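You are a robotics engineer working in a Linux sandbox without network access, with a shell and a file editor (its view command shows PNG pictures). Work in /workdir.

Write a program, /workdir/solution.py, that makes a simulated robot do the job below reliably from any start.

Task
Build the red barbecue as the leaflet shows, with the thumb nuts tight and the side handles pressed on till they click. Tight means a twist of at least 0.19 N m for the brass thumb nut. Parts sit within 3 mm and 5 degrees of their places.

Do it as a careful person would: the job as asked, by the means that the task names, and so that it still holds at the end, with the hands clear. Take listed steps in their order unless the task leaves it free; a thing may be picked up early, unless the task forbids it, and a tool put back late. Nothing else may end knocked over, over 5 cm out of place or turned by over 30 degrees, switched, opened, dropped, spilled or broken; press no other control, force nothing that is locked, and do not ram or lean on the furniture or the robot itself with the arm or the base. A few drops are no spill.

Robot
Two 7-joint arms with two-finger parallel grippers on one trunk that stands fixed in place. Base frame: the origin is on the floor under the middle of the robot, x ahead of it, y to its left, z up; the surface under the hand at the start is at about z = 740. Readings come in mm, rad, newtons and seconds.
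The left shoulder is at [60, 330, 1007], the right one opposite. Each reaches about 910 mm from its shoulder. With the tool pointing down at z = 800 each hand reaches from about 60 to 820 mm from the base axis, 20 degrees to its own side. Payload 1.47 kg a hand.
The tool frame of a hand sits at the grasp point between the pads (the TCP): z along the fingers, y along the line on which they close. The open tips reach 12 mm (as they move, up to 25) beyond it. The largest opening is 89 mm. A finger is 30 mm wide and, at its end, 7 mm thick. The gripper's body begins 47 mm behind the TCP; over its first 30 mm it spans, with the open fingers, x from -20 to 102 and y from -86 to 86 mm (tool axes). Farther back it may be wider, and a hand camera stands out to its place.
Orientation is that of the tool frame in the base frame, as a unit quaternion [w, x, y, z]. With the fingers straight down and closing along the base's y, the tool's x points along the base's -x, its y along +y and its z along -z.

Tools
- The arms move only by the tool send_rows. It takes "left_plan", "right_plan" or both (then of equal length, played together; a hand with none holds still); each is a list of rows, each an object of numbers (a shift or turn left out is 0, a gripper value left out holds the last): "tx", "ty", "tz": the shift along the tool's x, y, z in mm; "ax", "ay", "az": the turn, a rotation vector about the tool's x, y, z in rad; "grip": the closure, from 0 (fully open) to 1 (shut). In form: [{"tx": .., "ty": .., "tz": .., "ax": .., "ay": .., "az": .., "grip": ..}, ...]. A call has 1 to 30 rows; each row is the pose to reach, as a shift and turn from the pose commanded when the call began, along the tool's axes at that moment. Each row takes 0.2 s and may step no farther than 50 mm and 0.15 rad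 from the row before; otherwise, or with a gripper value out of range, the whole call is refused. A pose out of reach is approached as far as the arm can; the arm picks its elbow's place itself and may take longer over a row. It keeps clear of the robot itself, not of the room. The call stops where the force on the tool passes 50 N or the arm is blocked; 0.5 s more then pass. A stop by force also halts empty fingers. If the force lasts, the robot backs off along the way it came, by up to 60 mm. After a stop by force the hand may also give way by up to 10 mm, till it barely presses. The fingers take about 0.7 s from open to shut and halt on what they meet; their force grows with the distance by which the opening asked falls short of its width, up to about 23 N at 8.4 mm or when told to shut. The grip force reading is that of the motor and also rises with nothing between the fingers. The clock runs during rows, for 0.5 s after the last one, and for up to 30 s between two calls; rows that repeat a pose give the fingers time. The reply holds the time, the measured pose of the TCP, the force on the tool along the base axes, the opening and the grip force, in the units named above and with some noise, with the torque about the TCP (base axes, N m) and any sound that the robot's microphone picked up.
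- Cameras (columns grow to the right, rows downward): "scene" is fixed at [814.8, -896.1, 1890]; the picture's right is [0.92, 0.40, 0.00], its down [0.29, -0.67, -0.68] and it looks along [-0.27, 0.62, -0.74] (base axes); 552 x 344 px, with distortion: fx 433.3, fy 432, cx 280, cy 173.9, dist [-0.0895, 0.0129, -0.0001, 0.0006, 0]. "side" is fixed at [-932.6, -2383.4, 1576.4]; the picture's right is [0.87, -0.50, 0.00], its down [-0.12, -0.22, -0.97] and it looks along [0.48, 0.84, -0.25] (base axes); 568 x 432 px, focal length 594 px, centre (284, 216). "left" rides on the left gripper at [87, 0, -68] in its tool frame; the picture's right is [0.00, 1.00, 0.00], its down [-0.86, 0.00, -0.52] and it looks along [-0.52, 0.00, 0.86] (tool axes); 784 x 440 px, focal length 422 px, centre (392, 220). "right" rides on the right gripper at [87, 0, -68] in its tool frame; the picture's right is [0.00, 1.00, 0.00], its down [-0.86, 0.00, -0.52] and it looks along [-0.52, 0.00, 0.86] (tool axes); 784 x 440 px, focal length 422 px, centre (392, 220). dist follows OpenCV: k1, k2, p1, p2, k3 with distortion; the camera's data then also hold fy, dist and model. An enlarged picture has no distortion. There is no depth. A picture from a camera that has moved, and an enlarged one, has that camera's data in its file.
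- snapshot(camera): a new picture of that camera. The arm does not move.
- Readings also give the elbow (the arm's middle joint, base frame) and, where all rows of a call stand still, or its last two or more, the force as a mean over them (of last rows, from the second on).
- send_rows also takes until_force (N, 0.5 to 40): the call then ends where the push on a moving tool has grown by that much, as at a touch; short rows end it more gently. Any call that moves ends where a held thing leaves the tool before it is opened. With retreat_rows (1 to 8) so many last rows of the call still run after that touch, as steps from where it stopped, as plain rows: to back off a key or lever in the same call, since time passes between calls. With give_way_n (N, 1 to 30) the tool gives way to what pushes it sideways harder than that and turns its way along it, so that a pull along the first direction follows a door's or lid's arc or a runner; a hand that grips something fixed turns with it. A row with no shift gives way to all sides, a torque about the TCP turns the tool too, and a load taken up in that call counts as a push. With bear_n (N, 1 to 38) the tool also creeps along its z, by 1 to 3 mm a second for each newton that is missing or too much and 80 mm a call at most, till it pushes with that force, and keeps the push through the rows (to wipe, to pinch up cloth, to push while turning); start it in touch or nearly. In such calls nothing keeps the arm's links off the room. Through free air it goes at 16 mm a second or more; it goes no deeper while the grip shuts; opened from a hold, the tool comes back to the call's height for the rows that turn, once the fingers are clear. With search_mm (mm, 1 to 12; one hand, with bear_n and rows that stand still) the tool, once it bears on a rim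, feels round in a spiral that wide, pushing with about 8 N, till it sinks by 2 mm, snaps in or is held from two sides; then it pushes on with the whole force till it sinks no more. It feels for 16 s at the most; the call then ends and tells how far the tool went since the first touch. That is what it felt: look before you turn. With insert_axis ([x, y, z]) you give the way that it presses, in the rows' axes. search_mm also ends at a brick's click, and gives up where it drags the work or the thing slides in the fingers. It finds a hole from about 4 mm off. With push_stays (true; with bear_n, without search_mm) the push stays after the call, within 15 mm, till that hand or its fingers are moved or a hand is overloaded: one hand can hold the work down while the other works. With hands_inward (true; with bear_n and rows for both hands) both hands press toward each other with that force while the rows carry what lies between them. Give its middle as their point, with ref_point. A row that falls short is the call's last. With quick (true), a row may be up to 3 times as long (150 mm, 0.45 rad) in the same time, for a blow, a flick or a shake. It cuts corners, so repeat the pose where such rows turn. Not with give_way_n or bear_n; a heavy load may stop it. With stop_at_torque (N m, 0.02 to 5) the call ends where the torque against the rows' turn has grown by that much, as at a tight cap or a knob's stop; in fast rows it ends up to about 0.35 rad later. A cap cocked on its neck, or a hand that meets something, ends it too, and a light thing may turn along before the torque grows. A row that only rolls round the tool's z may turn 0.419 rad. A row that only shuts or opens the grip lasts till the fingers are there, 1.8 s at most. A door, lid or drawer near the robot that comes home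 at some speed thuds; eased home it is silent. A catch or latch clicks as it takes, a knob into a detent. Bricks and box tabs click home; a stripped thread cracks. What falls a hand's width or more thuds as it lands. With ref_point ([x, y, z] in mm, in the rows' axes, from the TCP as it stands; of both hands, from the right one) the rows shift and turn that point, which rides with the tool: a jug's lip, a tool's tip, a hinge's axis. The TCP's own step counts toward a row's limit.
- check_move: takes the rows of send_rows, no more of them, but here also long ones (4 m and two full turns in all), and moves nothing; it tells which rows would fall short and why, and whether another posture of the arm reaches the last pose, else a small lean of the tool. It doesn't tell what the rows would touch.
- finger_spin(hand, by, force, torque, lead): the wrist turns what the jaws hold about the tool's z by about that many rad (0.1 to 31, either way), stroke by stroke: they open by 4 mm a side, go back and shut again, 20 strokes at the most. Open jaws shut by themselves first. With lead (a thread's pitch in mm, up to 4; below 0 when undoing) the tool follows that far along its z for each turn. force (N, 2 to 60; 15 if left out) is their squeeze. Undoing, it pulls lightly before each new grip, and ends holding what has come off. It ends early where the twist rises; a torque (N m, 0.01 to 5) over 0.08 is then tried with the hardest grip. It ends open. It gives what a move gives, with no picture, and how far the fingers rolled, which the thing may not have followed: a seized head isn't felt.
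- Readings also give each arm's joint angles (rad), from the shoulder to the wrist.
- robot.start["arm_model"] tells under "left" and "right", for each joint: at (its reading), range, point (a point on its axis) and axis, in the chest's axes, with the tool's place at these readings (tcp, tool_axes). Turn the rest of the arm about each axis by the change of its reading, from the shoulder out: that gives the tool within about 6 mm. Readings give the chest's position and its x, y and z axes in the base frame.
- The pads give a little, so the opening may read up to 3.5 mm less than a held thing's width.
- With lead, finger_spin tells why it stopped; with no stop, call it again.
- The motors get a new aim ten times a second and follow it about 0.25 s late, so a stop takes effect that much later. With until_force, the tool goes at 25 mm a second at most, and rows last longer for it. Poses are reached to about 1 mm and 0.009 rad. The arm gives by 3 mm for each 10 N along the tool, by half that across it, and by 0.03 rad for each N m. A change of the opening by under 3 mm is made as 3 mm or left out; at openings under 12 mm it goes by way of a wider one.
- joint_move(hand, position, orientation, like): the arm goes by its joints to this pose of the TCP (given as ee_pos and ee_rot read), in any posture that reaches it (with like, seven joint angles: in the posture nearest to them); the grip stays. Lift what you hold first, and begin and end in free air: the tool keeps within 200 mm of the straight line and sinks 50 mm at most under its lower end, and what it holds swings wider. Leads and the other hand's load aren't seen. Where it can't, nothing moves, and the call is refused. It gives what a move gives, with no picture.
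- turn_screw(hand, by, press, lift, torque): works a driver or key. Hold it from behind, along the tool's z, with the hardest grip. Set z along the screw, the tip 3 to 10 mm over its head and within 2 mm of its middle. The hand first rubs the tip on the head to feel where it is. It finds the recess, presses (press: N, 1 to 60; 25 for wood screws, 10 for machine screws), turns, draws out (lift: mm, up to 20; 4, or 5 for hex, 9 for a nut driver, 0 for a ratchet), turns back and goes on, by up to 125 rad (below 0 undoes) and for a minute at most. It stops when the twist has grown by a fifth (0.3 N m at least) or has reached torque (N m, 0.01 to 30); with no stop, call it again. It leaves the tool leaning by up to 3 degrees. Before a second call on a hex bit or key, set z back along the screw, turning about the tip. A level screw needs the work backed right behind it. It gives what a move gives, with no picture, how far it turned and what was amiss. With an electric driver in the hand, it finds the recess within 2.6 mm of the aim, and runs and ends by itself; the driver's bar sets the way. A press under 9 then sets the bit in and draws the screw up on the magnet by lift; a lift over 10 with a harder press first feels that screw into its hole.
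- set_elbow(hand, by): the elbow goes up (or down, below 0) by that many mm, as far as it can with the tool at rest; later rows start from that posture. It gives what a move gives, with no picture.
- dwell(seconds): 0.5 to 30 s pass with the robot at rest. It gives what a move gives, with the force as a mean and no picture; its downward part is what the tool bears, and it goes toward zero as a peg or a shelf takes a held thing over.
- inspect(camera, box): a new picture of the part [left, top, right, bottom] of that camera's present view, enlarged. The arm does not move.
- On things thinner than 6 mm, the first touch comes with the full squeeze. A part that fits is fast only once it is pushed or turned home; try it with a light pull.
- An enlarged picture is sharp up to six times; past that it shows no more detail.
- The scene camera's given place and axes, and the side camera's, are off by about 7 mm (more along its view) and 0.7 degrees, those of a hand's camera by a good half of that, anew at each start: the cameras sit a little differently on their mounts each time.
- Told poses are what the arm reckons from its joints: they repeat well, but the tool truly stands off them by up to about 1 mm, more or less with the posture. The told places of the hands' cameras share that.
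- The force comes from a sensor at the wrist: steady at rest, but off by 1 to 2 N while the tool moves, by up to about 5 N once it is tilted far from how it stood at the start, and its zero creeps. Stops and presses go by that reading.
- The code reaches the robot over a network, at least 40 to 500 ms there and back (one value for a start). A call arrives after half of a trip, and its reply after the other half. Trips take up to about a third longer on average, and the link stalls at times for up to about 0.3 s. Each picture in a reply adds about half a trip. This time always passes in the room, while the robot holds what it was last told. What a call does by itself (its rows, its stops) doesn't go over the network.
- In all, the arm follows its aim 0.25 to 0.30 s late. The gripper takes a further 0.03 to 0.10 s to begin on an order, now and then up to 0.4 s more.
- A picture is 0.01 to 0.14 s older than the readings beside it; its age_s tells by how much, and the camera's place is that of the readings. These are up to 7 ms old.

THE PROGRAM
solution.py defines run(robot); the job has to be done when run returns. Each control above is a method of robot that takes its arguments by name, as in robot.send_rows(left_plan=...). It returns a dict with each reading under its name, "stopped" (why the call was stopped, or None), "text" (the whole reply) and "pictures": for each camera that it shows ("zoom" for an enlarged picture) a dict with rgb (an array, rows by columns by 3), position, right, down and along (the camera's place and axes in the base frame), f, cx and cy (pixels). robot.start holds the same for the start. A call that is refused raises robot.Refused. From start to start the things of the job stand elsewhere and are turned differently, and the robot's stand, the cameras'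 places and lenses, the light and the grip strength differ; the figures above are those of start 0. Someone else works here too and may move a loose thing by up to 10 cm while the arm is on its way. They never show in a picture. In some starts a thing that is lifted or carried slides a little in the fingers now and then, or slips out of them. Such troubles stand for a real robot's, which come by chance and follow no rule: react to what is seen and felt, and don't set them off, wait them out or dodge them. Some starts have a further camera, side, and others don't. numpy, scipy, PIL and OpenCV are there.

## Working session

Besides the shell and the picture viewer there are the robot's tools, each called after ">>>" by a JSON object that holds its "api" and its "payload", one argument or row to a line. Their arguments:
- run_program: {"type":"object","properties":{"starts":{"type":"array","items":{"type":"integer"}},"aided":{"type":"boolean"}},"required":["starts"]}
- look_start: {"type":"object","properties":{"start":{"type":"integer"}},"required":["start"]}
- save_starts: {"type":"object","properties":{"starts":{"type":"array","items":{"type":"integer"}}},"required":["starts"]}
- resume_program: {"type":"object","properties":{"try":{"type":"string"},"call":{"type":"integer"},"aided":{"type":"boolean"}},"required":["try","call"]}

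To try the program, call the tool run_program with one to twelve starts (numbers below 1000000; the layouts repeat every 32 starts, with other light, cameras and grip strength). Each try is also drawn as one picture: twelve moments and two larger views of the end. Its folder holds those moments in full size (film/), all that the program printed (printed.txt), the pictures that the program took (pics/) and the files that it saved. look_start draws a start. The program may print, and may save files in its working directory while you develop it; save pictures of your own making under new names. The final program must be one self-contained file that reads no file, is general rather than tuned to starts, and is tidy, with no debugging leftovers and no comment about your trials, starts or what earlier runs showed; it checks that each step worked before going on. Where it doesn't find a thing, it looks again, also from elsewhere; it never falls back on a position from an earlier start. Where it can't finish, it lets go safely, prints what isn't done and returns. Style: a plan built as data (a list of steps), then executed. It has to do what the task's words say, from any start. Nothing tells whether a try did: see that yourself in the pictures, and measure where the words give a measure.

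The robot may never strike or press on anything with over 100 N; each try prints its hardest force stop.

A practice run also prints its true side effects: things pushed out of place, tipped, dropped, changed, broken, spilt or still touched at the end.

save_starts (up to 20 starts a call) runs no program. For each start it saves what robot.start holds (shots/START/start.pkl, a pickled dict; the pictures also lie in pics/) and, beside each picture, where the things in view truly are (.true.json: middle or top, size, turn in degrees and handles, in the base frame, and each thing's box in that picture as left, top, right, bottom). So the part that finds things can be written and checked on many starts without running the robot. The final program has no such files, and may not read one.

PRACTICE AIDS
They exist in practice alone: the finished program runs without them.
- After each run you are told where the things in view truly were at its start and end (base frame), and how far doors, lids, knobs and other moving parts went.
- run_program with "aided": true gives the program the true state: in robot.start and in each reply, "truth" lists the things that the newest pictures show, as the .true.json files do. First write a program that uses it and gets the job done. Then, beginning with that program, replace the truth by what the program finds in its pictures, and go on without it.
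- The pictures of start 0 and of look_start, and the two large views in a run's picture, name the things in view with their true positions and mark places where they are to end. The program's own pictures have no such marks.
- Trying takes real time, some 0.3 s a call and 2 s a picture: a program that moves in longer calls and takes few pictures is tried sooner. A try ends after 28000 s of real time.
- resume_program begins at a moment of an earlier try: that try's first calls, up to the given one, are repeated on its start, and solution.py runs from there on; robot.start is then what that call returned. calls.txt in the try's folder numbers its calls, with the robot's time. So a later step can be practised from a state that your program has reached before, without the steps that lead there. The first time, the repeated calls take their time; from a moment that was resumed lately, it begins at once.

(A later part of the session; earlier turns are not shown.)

View /workdir/tmp/a.png

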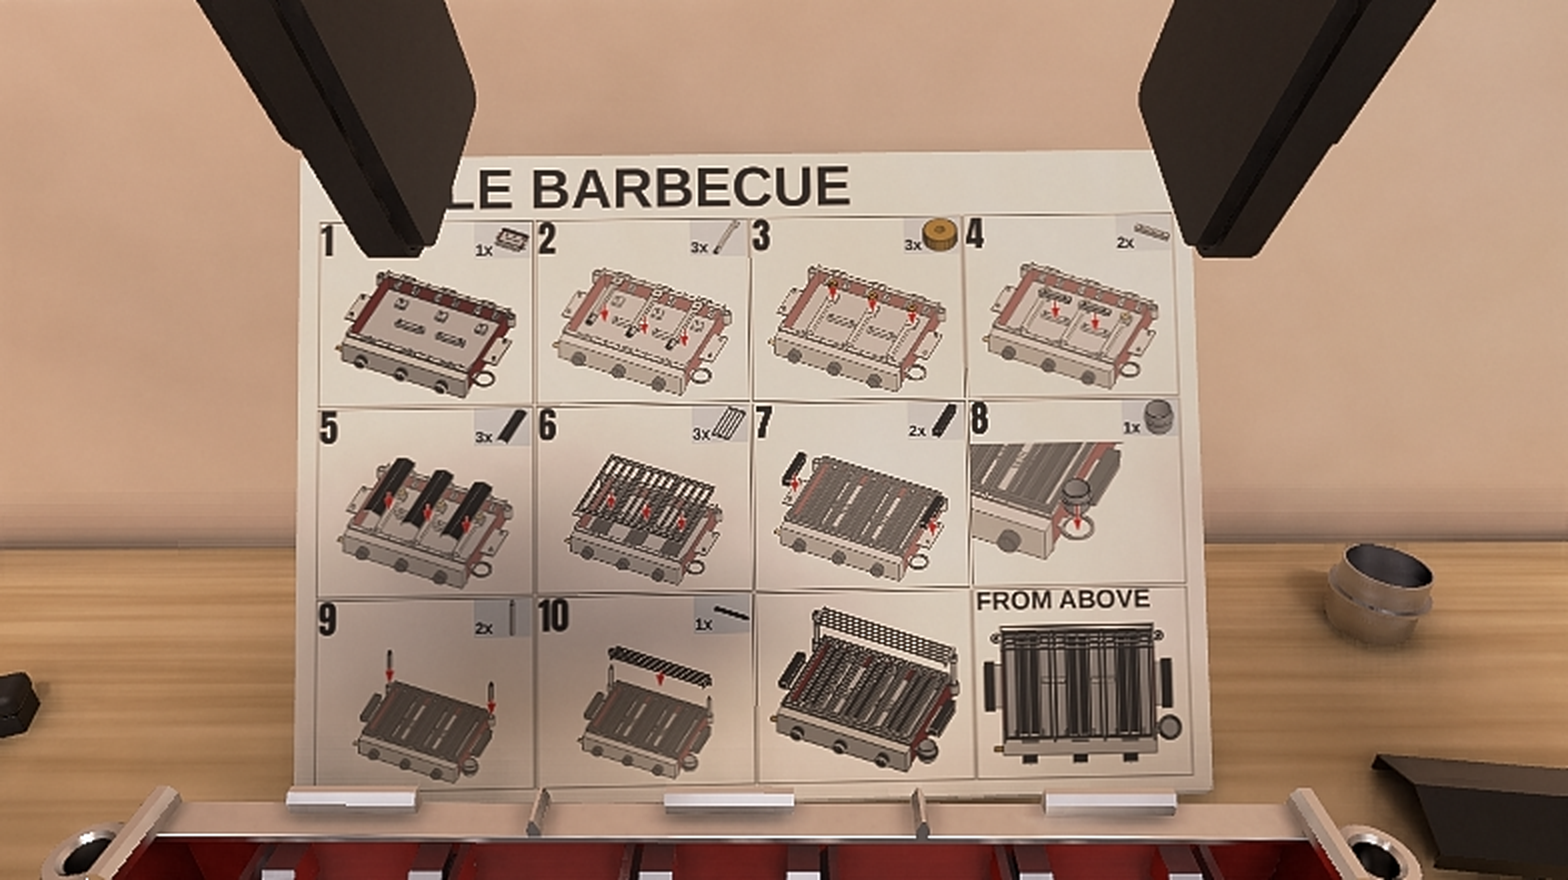

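```bash
cd /workdir; python3 - <<'E'
import json,collections
import numpy as np
D=collections.defaultdict(list)
for i in range(32):
    t=json.load(open(f'/workdir/shots/{i}/pics/000_scene.true.json'))['things']
    for x in t: D[x['name']].append((i,*x['centre'],x['yaw'],*x['size'],x['tilt']))
for k,v in D.items():
    v=np.array(v); print(k,len(v),'min',v.min(0)[1:],'max',v.max(0)[1:])
import cv2
W=np.full((4*250,8*250//1,3),255,np.uint8)
W=np.full((6*230,6*330,3),255,np.uint8)
col={'red firebox':(0,0,255),'short burner tube':(255,0,0),'short heat tent':(0,0,0),'narrow iron grate':(0,120,0),'flame channel':(255,0,255),'rack post':(0,120,255),'warming rack':(200,200,0),'grease cup':(120,120,120)}
for i in range(32):
    t=json.load(open(f'/workdir/shots/{i}/pics/000_scene.true.json'))['things']
    ox,oy=(i%6)*330,(i//6)*230
    P=lambda x,y:(int(ox+165-(y-100)*0.2),int(oy+225-(x)*0.2))
    cv2.rectangle(W,(ox,oy),(ox+329,oy+229),(200,200,200),1)
    cv2.putText(W,str(i),(ox+3,oy+15),0,0.5,(0,0,0))
    for s in (330,-330): cv2.circle(W,P(60,s),4,(0,0,0),-1)
    for x in t:
        a=np.radians(x['yaw']);c,s=np.cos(a),np.sin(a);w,h=x['size'][:2]
        pts=[P(x['centre'][0]+c*u*w/2-s*v*h/2,x['centre'][1]+s*u*w/2+c*v*h/2) for u,v in((1,1),(1,-1),(-1,-1),(-1,1))]
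        cv2.polylines(W,[np.array(pts)],True,col[x['name']],1,cv2.LINE_AA)
cv2.imwrite('tmp/layouts.png',W)
from PIL import Image
W=Image.new('RGB',(600*3,440*3))
for k in range(9):
    im=Image.open(f'runs/003_start0/pics/{k+3:03d}_zoom.png').rotate(180)
    W.paste(im.crop((92,0,692,440)),((2-k%3)*600,(2-k//3)*440))
W.save('tmp/a.png')
E
```

```text
red firebox 32 min [494. -35. 796. -96. 462. 290. 111.   0.] max [627. 215. 796. -83. 462. 290. 111.   0.]
short burner tube 96 min [ 303. -560.  749.  -98.   28.  202.   19.    0.] max [600. -66. 749.  93.  28. 202.  19.   0.]
short heat tent 96 min [ 508. -579.  750. -180.   54.  226.   20.    0.] max [ 917. -196.  750.  180.   54.  226.   20.    0.]
narrow iron grate 96 min [ 324.  306.  746. -167.  112.  250.   13.    0.] max [810. 717. 746.  94. 112. 250.  13.   0.]
flame channel 64 min [ 201. -264.  747. -110.   90.   13.   14.    0.] max [402. 450. 747. 180.  90.  13.  14.   0.]
rack post 64 min [ 421. -573.  806. -100.   12.   12.  124.    0.] max [ 539. -244.  806.  -83.   12.   12.  124.    0.]
warming rack 32 min [238. -40. 748. -95. 403.  56.  16.   0.] max [371. 214. 748. 100. 403.  56.  16.   0.]
grease cup 32 min [ 615. -402.  761. -178.   51.   51.   42.    0.] max [926. -32. 761. 145.  51.  51.  42.   0.]
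```

View /workdir/tmp/layouts.png

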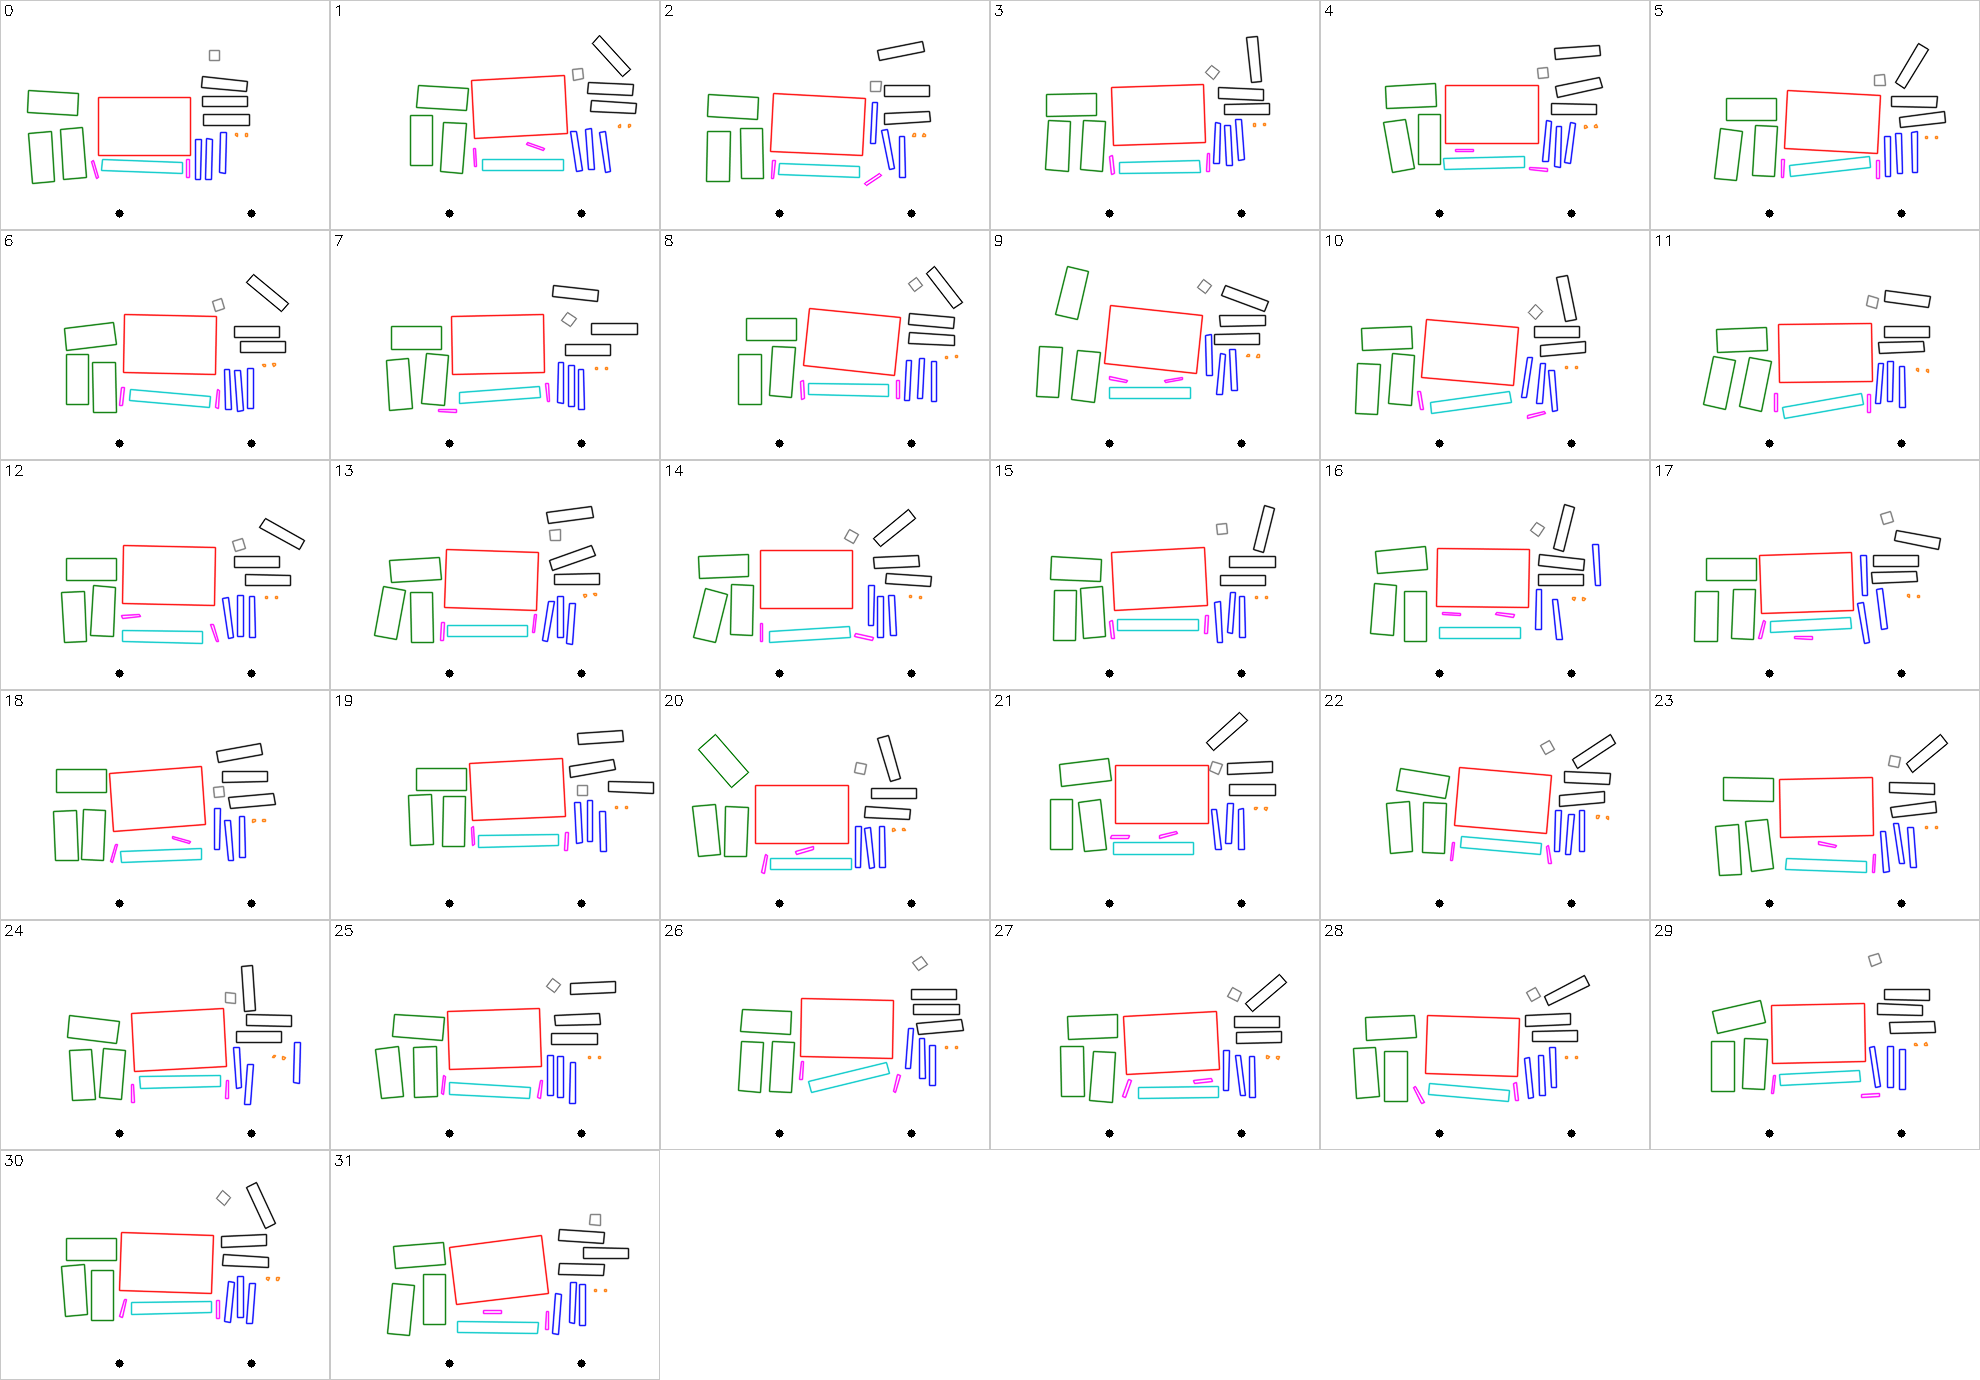

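View /workdir/tmp/a.png

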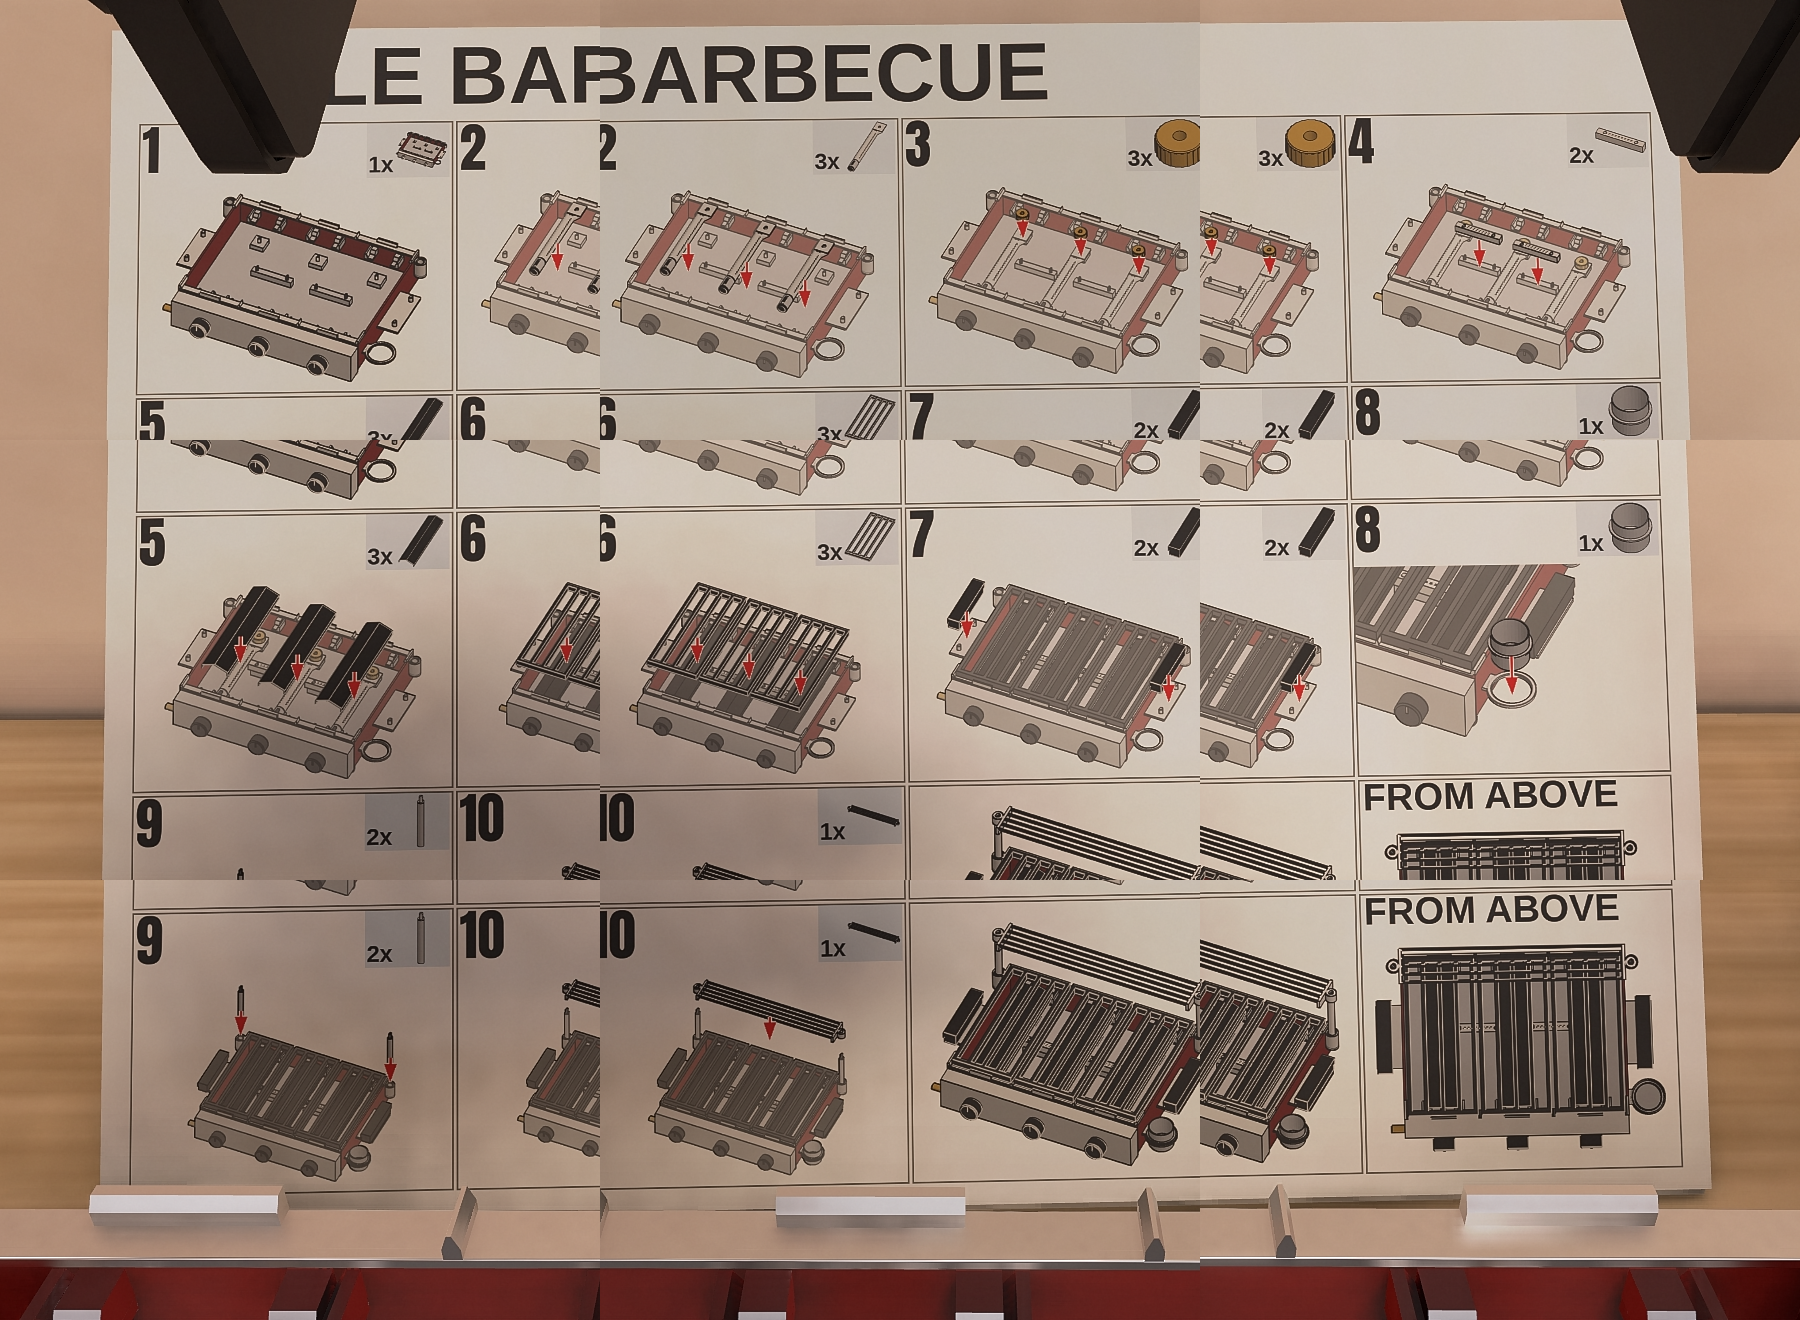

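```bash
cd /workdir; python3 - <<'E'
import pickle,numpy as np
from scipy.spatial.transform import Rotation as Rot
np.set_printoptions(precision=2,suppress=True,linewidth=200)
for i in range(0,32,2):
    d=pickle.load(open(f'shots/{i}/start.pkl','rb'))
    s=f'{i} '
    for h in ('left','right'):
        p=d['pictures'][h];q=d[h+'_ee_rot'];R=Rot.from_quat([*q[1:],q[0]]).as_matrix()
        s+=f"{np.array(d[h+'_ee_pos']).round()} {np.array(q)} cam {(R.T@(p['position']-d[h+'_ee_pos'])).round(1)} f{p['f']} {p['rgb'].shape[:2]} {p.get('dist')} | "
    print(s, d['pictures']['scene']['position'], 'side' in d['pictures'], d['chest position'])
print(R.T@p['right'],R.T@p['down'],R.T@p['along'])
import cv2,scipy;print(cv2.__version__,scipy.__version__,np.__version__, hasattr(cv2,'SIFT_create'))
from PIL import Image
W=Image.new('RGB',(4*480,6*270))
for k,i in enumerate(range(0,24,2)):
    for j,h in enumerate(('left','right')):
        W.paste(Image.open(f'shots/{i+1}/pics/000_{h}.png').rotate(180).resize((480,270),Image.LANCZOS),(((k%2)*2+j)*480,(k//2)*270))
W.save('tmp/a.png')
E
```

```text
0 [ 399.  235. 1062.] [ 0. -0.  1.  0.] cam [ 86.8   0.2 -68.4] f421.9 (440, 784) None | [ 376. -111. 1124.] [-0.  0.  1.  0.] cam [ 87.2   0.2 -68.3] f421.9 (440, 784) None |  [ 814.8 -896.1 1890. ] True [-0.1, 0.2, 1007.0]
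2 [ 429.  173. 1049.] [0. 0. 1. 0.] cam [ 86.7   0.2 -68.3] f421.9 (440, 784) None | [ 408. -220. 1094.] [ 0.  0.  1. -0.] cam [ 87.3   0.8 -68.2] f421.9 (440, 784) None |  [ 802.9 -558.3 1744.2] True [0.0, 0.1, 1006.8]
4 [ 438.  150. 1033.] [ 0.  0.  1. -0.] cam [ 86.3   0.2 -68.4] f421.9 (440, 784) None | [ 424. -269. 1100.] [0. 0. 1. 0.] cam [ 87.1   0.6 -68.7] f421.9 (440, 784) None |  [ -25.9   10.  1488.9] True [0.0, 0.3, 1007.1]
6 [ 380.   91. 1135.] [ 0.  0.  1. -0.] cam [ 86.6  -0.2 -67.9] f421.9 (440, 784) None | [ 430. -262. 1041.] [-0.  0.  1.  0.] cam [ 85.9   0.2 -68.5] f421.9 (440, 784) None |  [  62.9  879.2 1510. ] True [-0.2, 0.1, 1007.1]
8 [ 462.   24. 1110.] [0. 0. 1. 0.] cam [ 86.7  -0.2 -68.3] f421.9 (440, 784) None | [ 419. -318. 1037.] [-0.  0.  1. -0.] cam [ 86.6   0.2 -68.5] f421.9 (440, 784) None |  [ 272.8  758.7 1654.9] True [0.0, -0.1, 1007.1]
10 [ 373.  121. 1084.] [0. 0. 1. 0.] cam [ 86.6  -0.2 -68.5] f421.9 (440, 784) None | [ 411. -213. 1060.] [0. 0. 1. 0.] cam [ 87.2  -0.5 -68.5] f421.9 (440, 784) None |  [ 797.4 -511.4 1740.1] True [-0.0, -0.1, 1007.0]
12 [ 388.   54. 1051.] [ 0.  0.  1. -0.] cam [ 86.5  -0.1 -68.1] f421.9 (440, 784) None | [ 430. -316. 1061.] [-0.  0.  1.  0.] cam [ 86.9  -0.6 -68.6] f421.9 (440, 784) None |  [ 714.8 -862.2 1626.8] True [-0.1, -0.0, 1006.9]
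14 [ 414.  206. 1095.] [0. 0. 1. 0.] cam [ 86.5   0.3 -68.6] f421.9 (440, 784) None | [ 431. -170. 1060.] [0. 0. 1. 0.] cam [ 86.    0.1 -68.8] f421.9 (440, 784) None |  [ 158.4  922.1 1672. ] True [-0.1, -0.2, 1007.2]
16 [ 440.  144. 1042.] [0. 0. 1. 0.] cam [ 86.3  -0.2 -68.5] f421.9 (440, 784) None | [ 397. -239. 1039.] [ 0. -0.  1. -0.] cam [ 86.    0.1 -68.6] f421.9 (440, 784) None |  [ 341.4  956.3 1649.4] True [-0.1, -0.2, 1007.0]
18 [ 373.  118. 1108.] [0. 0. 1. 0.] cam [ 86.4  -0.4 -68.6] f421.9 (440, 784) None | [ 360. -153. 1134.] [0. 0. 1. 0.] cam [ 85.7  -0.7 -68.6] f421.9 (440, 784) None |  [ 218.5 -814.8 1470.4] True [0.1, 0.1, 1007.1]
20 [ 328.  214. 1131.] [0. 0. 1. 0.] cam [ 86.5   0.1 -68.5] f421.9 (440, 784) None | [ 448. -116. 1044.] [0. 0. 1. 0.] cam [ 86.1   0.6 -68.5] f421.9 (440, 784) None |  [ 237.5 1101.6 1606.4] True [-0.1, -0.0, 1006.9]
22 [ 381.   90. 1122.] [0. 0. 1. 0.] cam [ 86.7   0.  -68.3] f421.9 (440, 784) None | [ 383. -260. 1070.] [-0.  0.  1. -0.] cam [ 86.6   0.7 -68.2] f421.9 (440, 784) None |  [ 173.  -721.7 1795.6] True [0.1, 0.1, 1006.9]
24 [ 451.  104. 1047.] [0. 0. 1. 0.] cam [ 86.6   0.1 -68.4] f421.9 (440, 784) None | [ 485. -322. 1046.] [0. 0. 1. 0.] cam [ 86.6   0.5 -68.4] f421.9 (440, 784) None |  [  298.3 -1237.5  1642.2] True [0.0, 0.1, 1006.9]
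26 [ 463.  -20. 1068.] [0. 0. 1. 0.] cam [ 86.9   0.  -68.1] f421.9 (440, 784) None | [ 427. -321. 1065.] [0. 0. 1. 0.] cam [ 87.2  -0.2 -68.2] f421.9 (440, 784) None |  [  148.8 -1187.   1737.9] True [0.0, 0.1, 1007.0]
28 [ 364.  145. 1097.] [0. 0. 1. 0.] cam [ 86.3  -0.1 -68.2] f421.9 (440, 784) None | [ 364. -145. 1140.] [0. 0. 1. 0.] cam [ 86.8  -0.8 -68.3] f421.9 (440, 784) None |  [ 742.9 -598.4 1691.5] True [-0.0, 0.1, 1007.0]
30 [ 449.  111. 1054.] [0. 0. 1. 0.] cam [ 86.5   0.  -68.5] f421.9 (440, 784) None | [ 398. -235. 1093.] [0. 0. 1. 0.] cam [ 86.8  -0.5 -68.4] f421.9 (440, 784) None |  [ 678.7 -806.  1567.3] True [0.0, -0.2, 1007.1]
[ 0.  1. -0.] [-0.86  0.   -0.52] [-0.52  0.    0.86]
4.12.0 1.16.1 2.3.5 True
```

View /workdir/tmp/a.png

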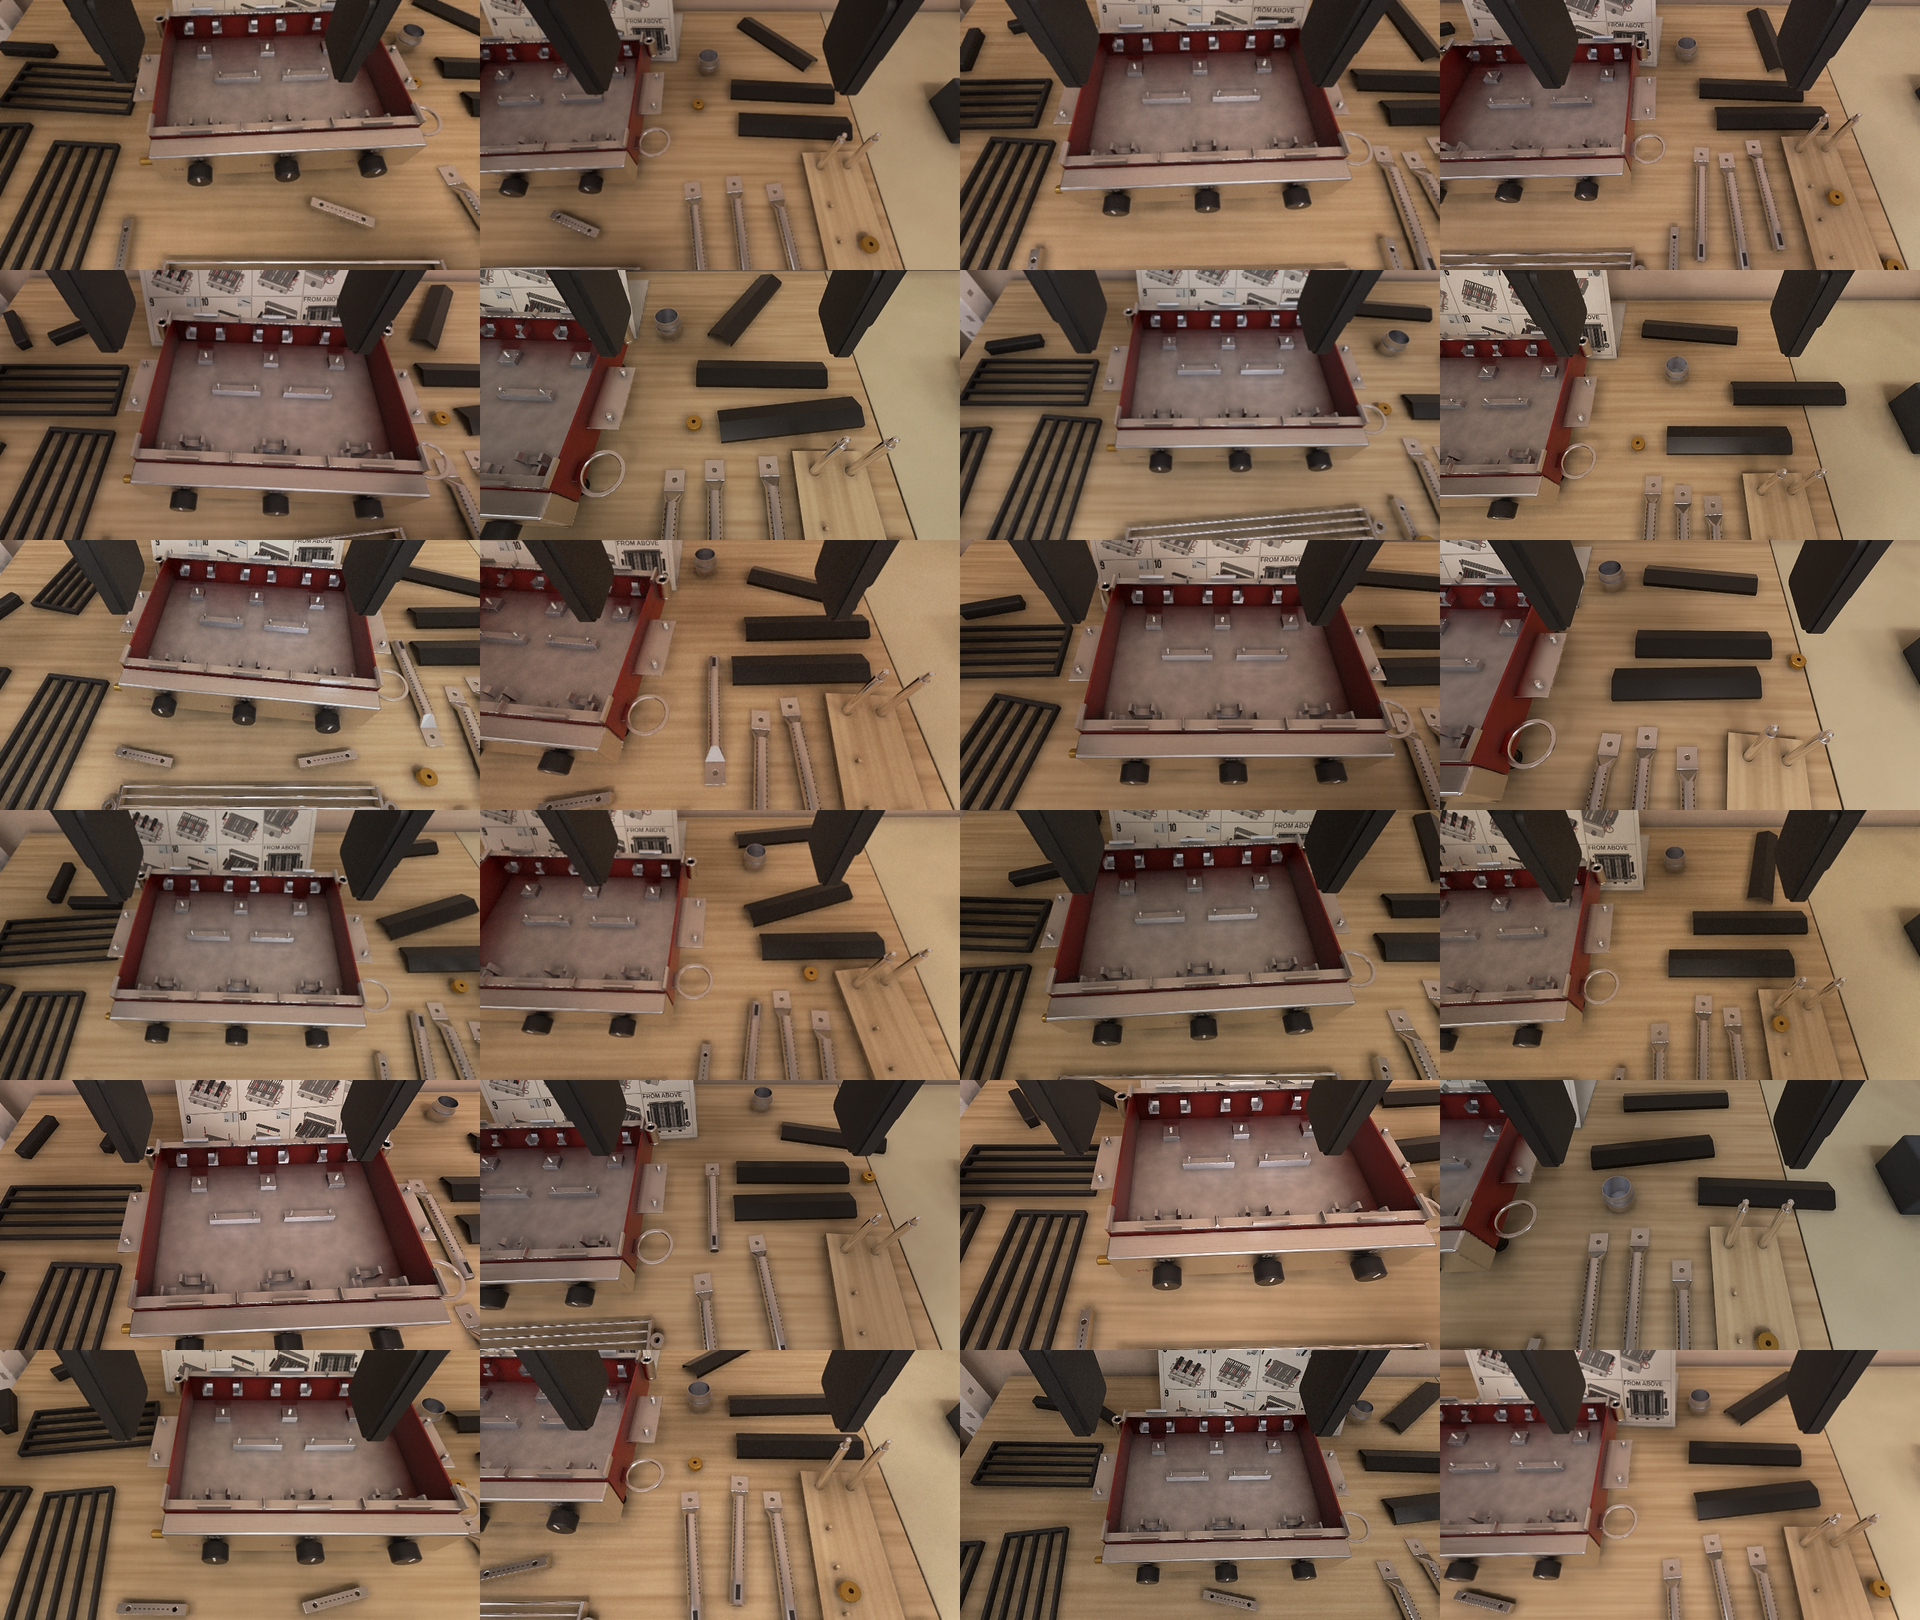

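```bash
cd /workdir; mkdir -p dev; cat > dev/xlib.py <<'E'
import numpy as np, pickle, os
from scipy.spatial.transform import Rotation as Rot
DOWN=np.diag([-1.,1,-1])
def rv(v): return Rot.from_rotvec(np.asarray(v,float)).as_matrix()
def Rz(d): return rv([0,0,np.radians(d)])
def Ry(d): return rv([0,np.radians(d),0])
def Rx(d): return rv([np.radians(d),0,0])
def quat_to_R(q): return Rot.from_quat([q[1],q[2],q[3],q[0]]).as_matrix()
CAM_P=np.array([87.,0,-68.4]); CA=np.radians(31.2)
CAM_R=np.array([[0,1,0],[-np.cos(CA),0,-np.sin(CA)],[-np.sin(CA),0,np.cos(CA)]]).T
def view_pose(target,yaw,off,dist):
    """tool pose whose camera looks at target from dist, heading yaw, off degrees from straight down"""
    R=Rz(yaw)@Ry(31.2-off)@DOWN
    along=R@CAM_R[:,2]
    return np.array(target)-along*dist-R@CAM_P,R
class X:
    def __init__(s,robot):
        s.robot=robot; s.r=robot.start; s.log=[]
    def pose(s,h): return np.array(s.r[h+'_ee_pos']),quat_to_R(s.r[h+'_ee_rot'])
    def rows(s,h,p,R,step=45,turn=0.14,grip=None):
        p0,R0=s.pose(h)
        d=R0.T@(np.array(p)-p0); w=Rot.from_matrix(R0.T@R).as_rotvec()
        n=int(max(np.linalg.norm(d)/step,np.linalg.norm(w)/turn))+1
        rows=[dict(zip(('tx','ty','tz','ax','ay','az'),map(float,np.r_[d,w]*(i+1)/n))) for i in range(n)]
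        if grip is not None:
            for r in rows: r['grip']=grip
        return rows
    def move(s,h,p,R=None,step=45,grip=None,**kw):
        if R is None: R=s.pose(h)[1]
        while True:
            rows=s.rows(h,p,R,step,grip=grip)
            s.r=s.robot.send_rows(**{h+'_plan':rows[:30]},**kw)
            if len(rows)<=30 or s.r['stopped']: break
        p1,R1=s.pose(h)
        e=np.linalg.norm(p1-p); a=np.linalg.norm(Rot.from_matrix(R1.T@R).as_rotvec())
        if e>2 or a>0.02 or s.r['stopped']: print('MOVE',h,np.round(p,1),'got',p1,'ang',round(a,3),s.r['stopped'],s.extra())
        return s.r
    def extra(s):
        return [l for l in s.r['text'].split('\n') if not l.startswith(('left_','right_','chest','time','left joints','right joints'))]
    def grip(s,h,g):
        s.r=s.robot.send_rows(**{h+'_plan':[{'grip':g}]}); return s.r
    def snap(s,h,tag='',box=None):
        r=s.robot.snapshot(camera=h) if box is None else s.robot.inspect(camera=h,box=box)
        p=dict(r['pictures'][h if box is None else 'zoom']); p['tag']=tag;p['hand']=h;p['box']=box
        p['reading']={k:v for k,v in s.r.items() if k not in('pictures','text','truth','arm_model')}
        s.log.append(p); return p
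    def save(s,name='log.pkl'): pickle.dump(s.log,open(name,'wb'))
E
cat > solution.py <<'E'
import sys,os,time
sys.path.insert(0,'/workdir/dev')
from xlib import *
def run(robot):
    print(os.getcwd())
    x=X(robot)
    fb=[t for t in robot.start['truth'] if 'firebox' in t['name']][0] if isinstance(robot.start['truth'],list) else None
    print(fb, [t['name'] for t in robot.start['truth']])
    c=np.array(fb['centre'])
    x.move('right',[300,-450,1100],DOWN)
    for yaw,off,dist,tg in [(0,31,400,(0,0)),(0,10,400,(0,0)),(0,0,260,(60,0)),(0,0,260,(-60,0)),(0,5,260,(60,-120)),(0,5,260,(-60,-120)),(0,5,260,(60,120)),(0,5,260,(-60,120)),
                        (0,40,260,(70,0)),(0,40,260,(70,-150)),(0,40,260,(70,150)),(-45,40,260,(30,-130)),(45,40,260,(30,130)),(90,31,380,(0,0)),(90,40,260,(0,130)),(90,40,260,(0,-180)),
                        (135,40,260,(-70,100)),(180,31,380,(0,0)),(180,45,240,(-70,0)),(180,45,240,(-70,110)),(225,40,260,(-70,0)),(270,40,260,(0,190)),(270,31,380,(0,0))]:
        p,R=view_pose([c[0]+tg[0],c[1]+tg[1],800],yaw,off,dist)
        x.move('left',p,R)
        x.snap('left',f'{yaw},{off},{dist},{tg}')
    x.save()
E
```

```text
(no output)
```

>>> {"api": "run_program", "payload": {
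  "starts": [0],
  "aided": true
}}

```text
start 0: the program ran to its end; ended at 45 s after 47 calls; force stops 0; side effects: none; picture: runs/004_start0/film.png
truly, at the start (base frame, mm): red firebox middle [494.0, 204.0, 796.0], turned -90.0 degrees; short burner tube middle [327.0, -67.0, 749.0], turned -91.0 degrees; short heat tent middle [527.0, -207.0, 750.0], turned 0.0 degrees; narrow iron grate middle [358.0, 558.0, 746.0], turned -86.0 degrees; short burner tube middle [329.0, -120.0, 749.0], turned -92.0 degrees; short heat tent middle [618.0, -199.0, 750.0], turned 0.0 degrees; narrow iron grate middle [338.0, 717.0, 746.0], turned -86.0 degrees; short burner tube middle [361.0, -190.0, 749.0], turned 88.0 degrees; short heat tent middle [704.0, -196.0, 750.0], turned -6.0 degrees; narrow iron grate middle [610.0, 660.0, 746.0], turned -3.0 degrees; flame channel middle [278.0, 450.0, 747.0], turned 16.0 degrees; rack post middle [451.0, -258.0, 806.0], turned -91.0 degrees; flame channel middle [285.0, -16.0, 747.0], turned 0.0 degrees; rack post middle [450.0, -308.0, 806.0], turned -91.0 degrees; warming rack middle [293.0, 214.0, 748.0], turned -92.0 degrees; grease cup middle [849.0, -149.0, 761.0], turned -1.0 degrees
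truly, at the end (base frame, mm): red firebox middle [494.0, 204.0, 796.0], turned -90.0 degrees; short burner tube middle [327.0, -67.0, 749.0], turned -91.0 degrees; short heat tent middle [527.0, -207.0, 750.0], turned 0.0 degrees; narrow iron grate middle [358.0, 558.0, 746.0], turned -86.0 degrees; short burner tube middle [329.0, -120.0, 749.0], turned -92.0 degrees; short heat tent middle [618.0, -199.0, 750.0], turned 0.0 degrees; narrow iron grate middle [338.0, 717.0, 746.0], turned -86.0 degrees; short burner tube middle [361.0, -190.0, 749.0], turned 88.0 degrees; short heat tent middle [704.0, -196.0, 750.0], turned -6.0 degrees; narrow iron grate middle [610.0, 660.0, 746.0], turned -3.0 degrees; flame channel middle [278.0, 450.0, 747.0], turned 16.0 degrees; rack post middle [451.0, -258.0, 806.0], turned -91.0 degrees; flame channel middle [285.0, -16.0, 747.0], turned 0.0 degrees; rack post middle [450.0, -308.0, 806.0], turned -91.0 degrees; warming rack middle [293.0, 214.0, 748.0], turned -92.0 degrees; grease cup middle [849.0, -149.0, 761.0], turned -1.0 degrees
/workdir/runs/004_start0
{'name': 'red firebox', 'centre': [494.0, 204.0, 796.0], 'size': [462.0, 290.0, 111.0], 'yaw': -90.0, 'tilt': 0, 'foot_top_z': [740.0, 851.0]} ['red firebox', 'short burner tube', 'short heat tent', 'narrow iron grate', 'short burner tube', 'short heat tent', 'narrow iron grate', 'short burner tube', 'short heat tent', 'narrow iron grate', 'flame channel', 'rack post', 'flame channel', 'rack post', 'warming rack', 'grease cup']
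MOVE left [579.2  84.  959.2] got [575.   89.4 959.7] ang 0.007 None ['left hand out of reach, approached as far as the arm can: row 4 (row 4: joint 1 at its end (1 is at the shoulder); short by 6.0 mm and 0.0 rad)']
MOVE left [494.  263.3 944.9] got [492.6 262.4 943.6] ang 0.01 None []
MOVE left [494.  -46.7 944.9] got [496.2 -46.1 944.4] ang 0.009 None []
```

```bash
cd /workdir; cat > dev/sheet.py <<'E'
import pickle,sys,cv2,numpy as np
def sheet(imgs,cols,scale=1.0,tags=None,out='/workdir/tmp/a.png',rot=True):
    ims=[]
    for k,im in enumerate(imgs):
        im=np.ascontiguousarray(im[::-1,::-1] if rot else im)
        if im.ndim==2: im=np.dstack([im]*3)
        im=cv2.resize(im,None,fx=scale,fy=scale,interpolation=cv2.INTER_AREA if scale<1 else cv2.INTER_CUBIC)
        if tags is not None: cv2.putText(im,str(tags[k]),(4,16),0,0.55,(255,255,0),1,cv2.LINE_AA)
        ims.append(im)
    h=max(i.shape[0] for i in ims);w=max(i.shape[1] for i in ims)
    rows=(len(ims)+cols-1)//cols
    W=np.zeros((rows*h,cols*w,3),np.uint8)
    for k,im in enumerate(ims): W[(k//cols)*h:(k//cols)*h+im.shape[0],(k%cols)*w:(k%cols)*w+im.shape[1]]=im
    cv2.imwrite(out,W[:,:,::-1])
if __name__=='__main__':
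    L=pickle.load(open(sys.argv[1],'rb')); idx=eval(sys.argv[2]); idx=list(idx)
    sheet([L[i]['rgb'] for i in idx],int(sys.argv[3]),float(sys.argv[4]),[f"{i} {L[i]['tag']}" for i in idx],out=sys.argv[5] if len(sys.argv)>5 else '/workdir/tmp/a.png')
E
python3 dev/sheet.py runs/004_start0/log.pkl "[1,2,3,8,11,12,18,21]" 2 1
```

```text
(no output)
```

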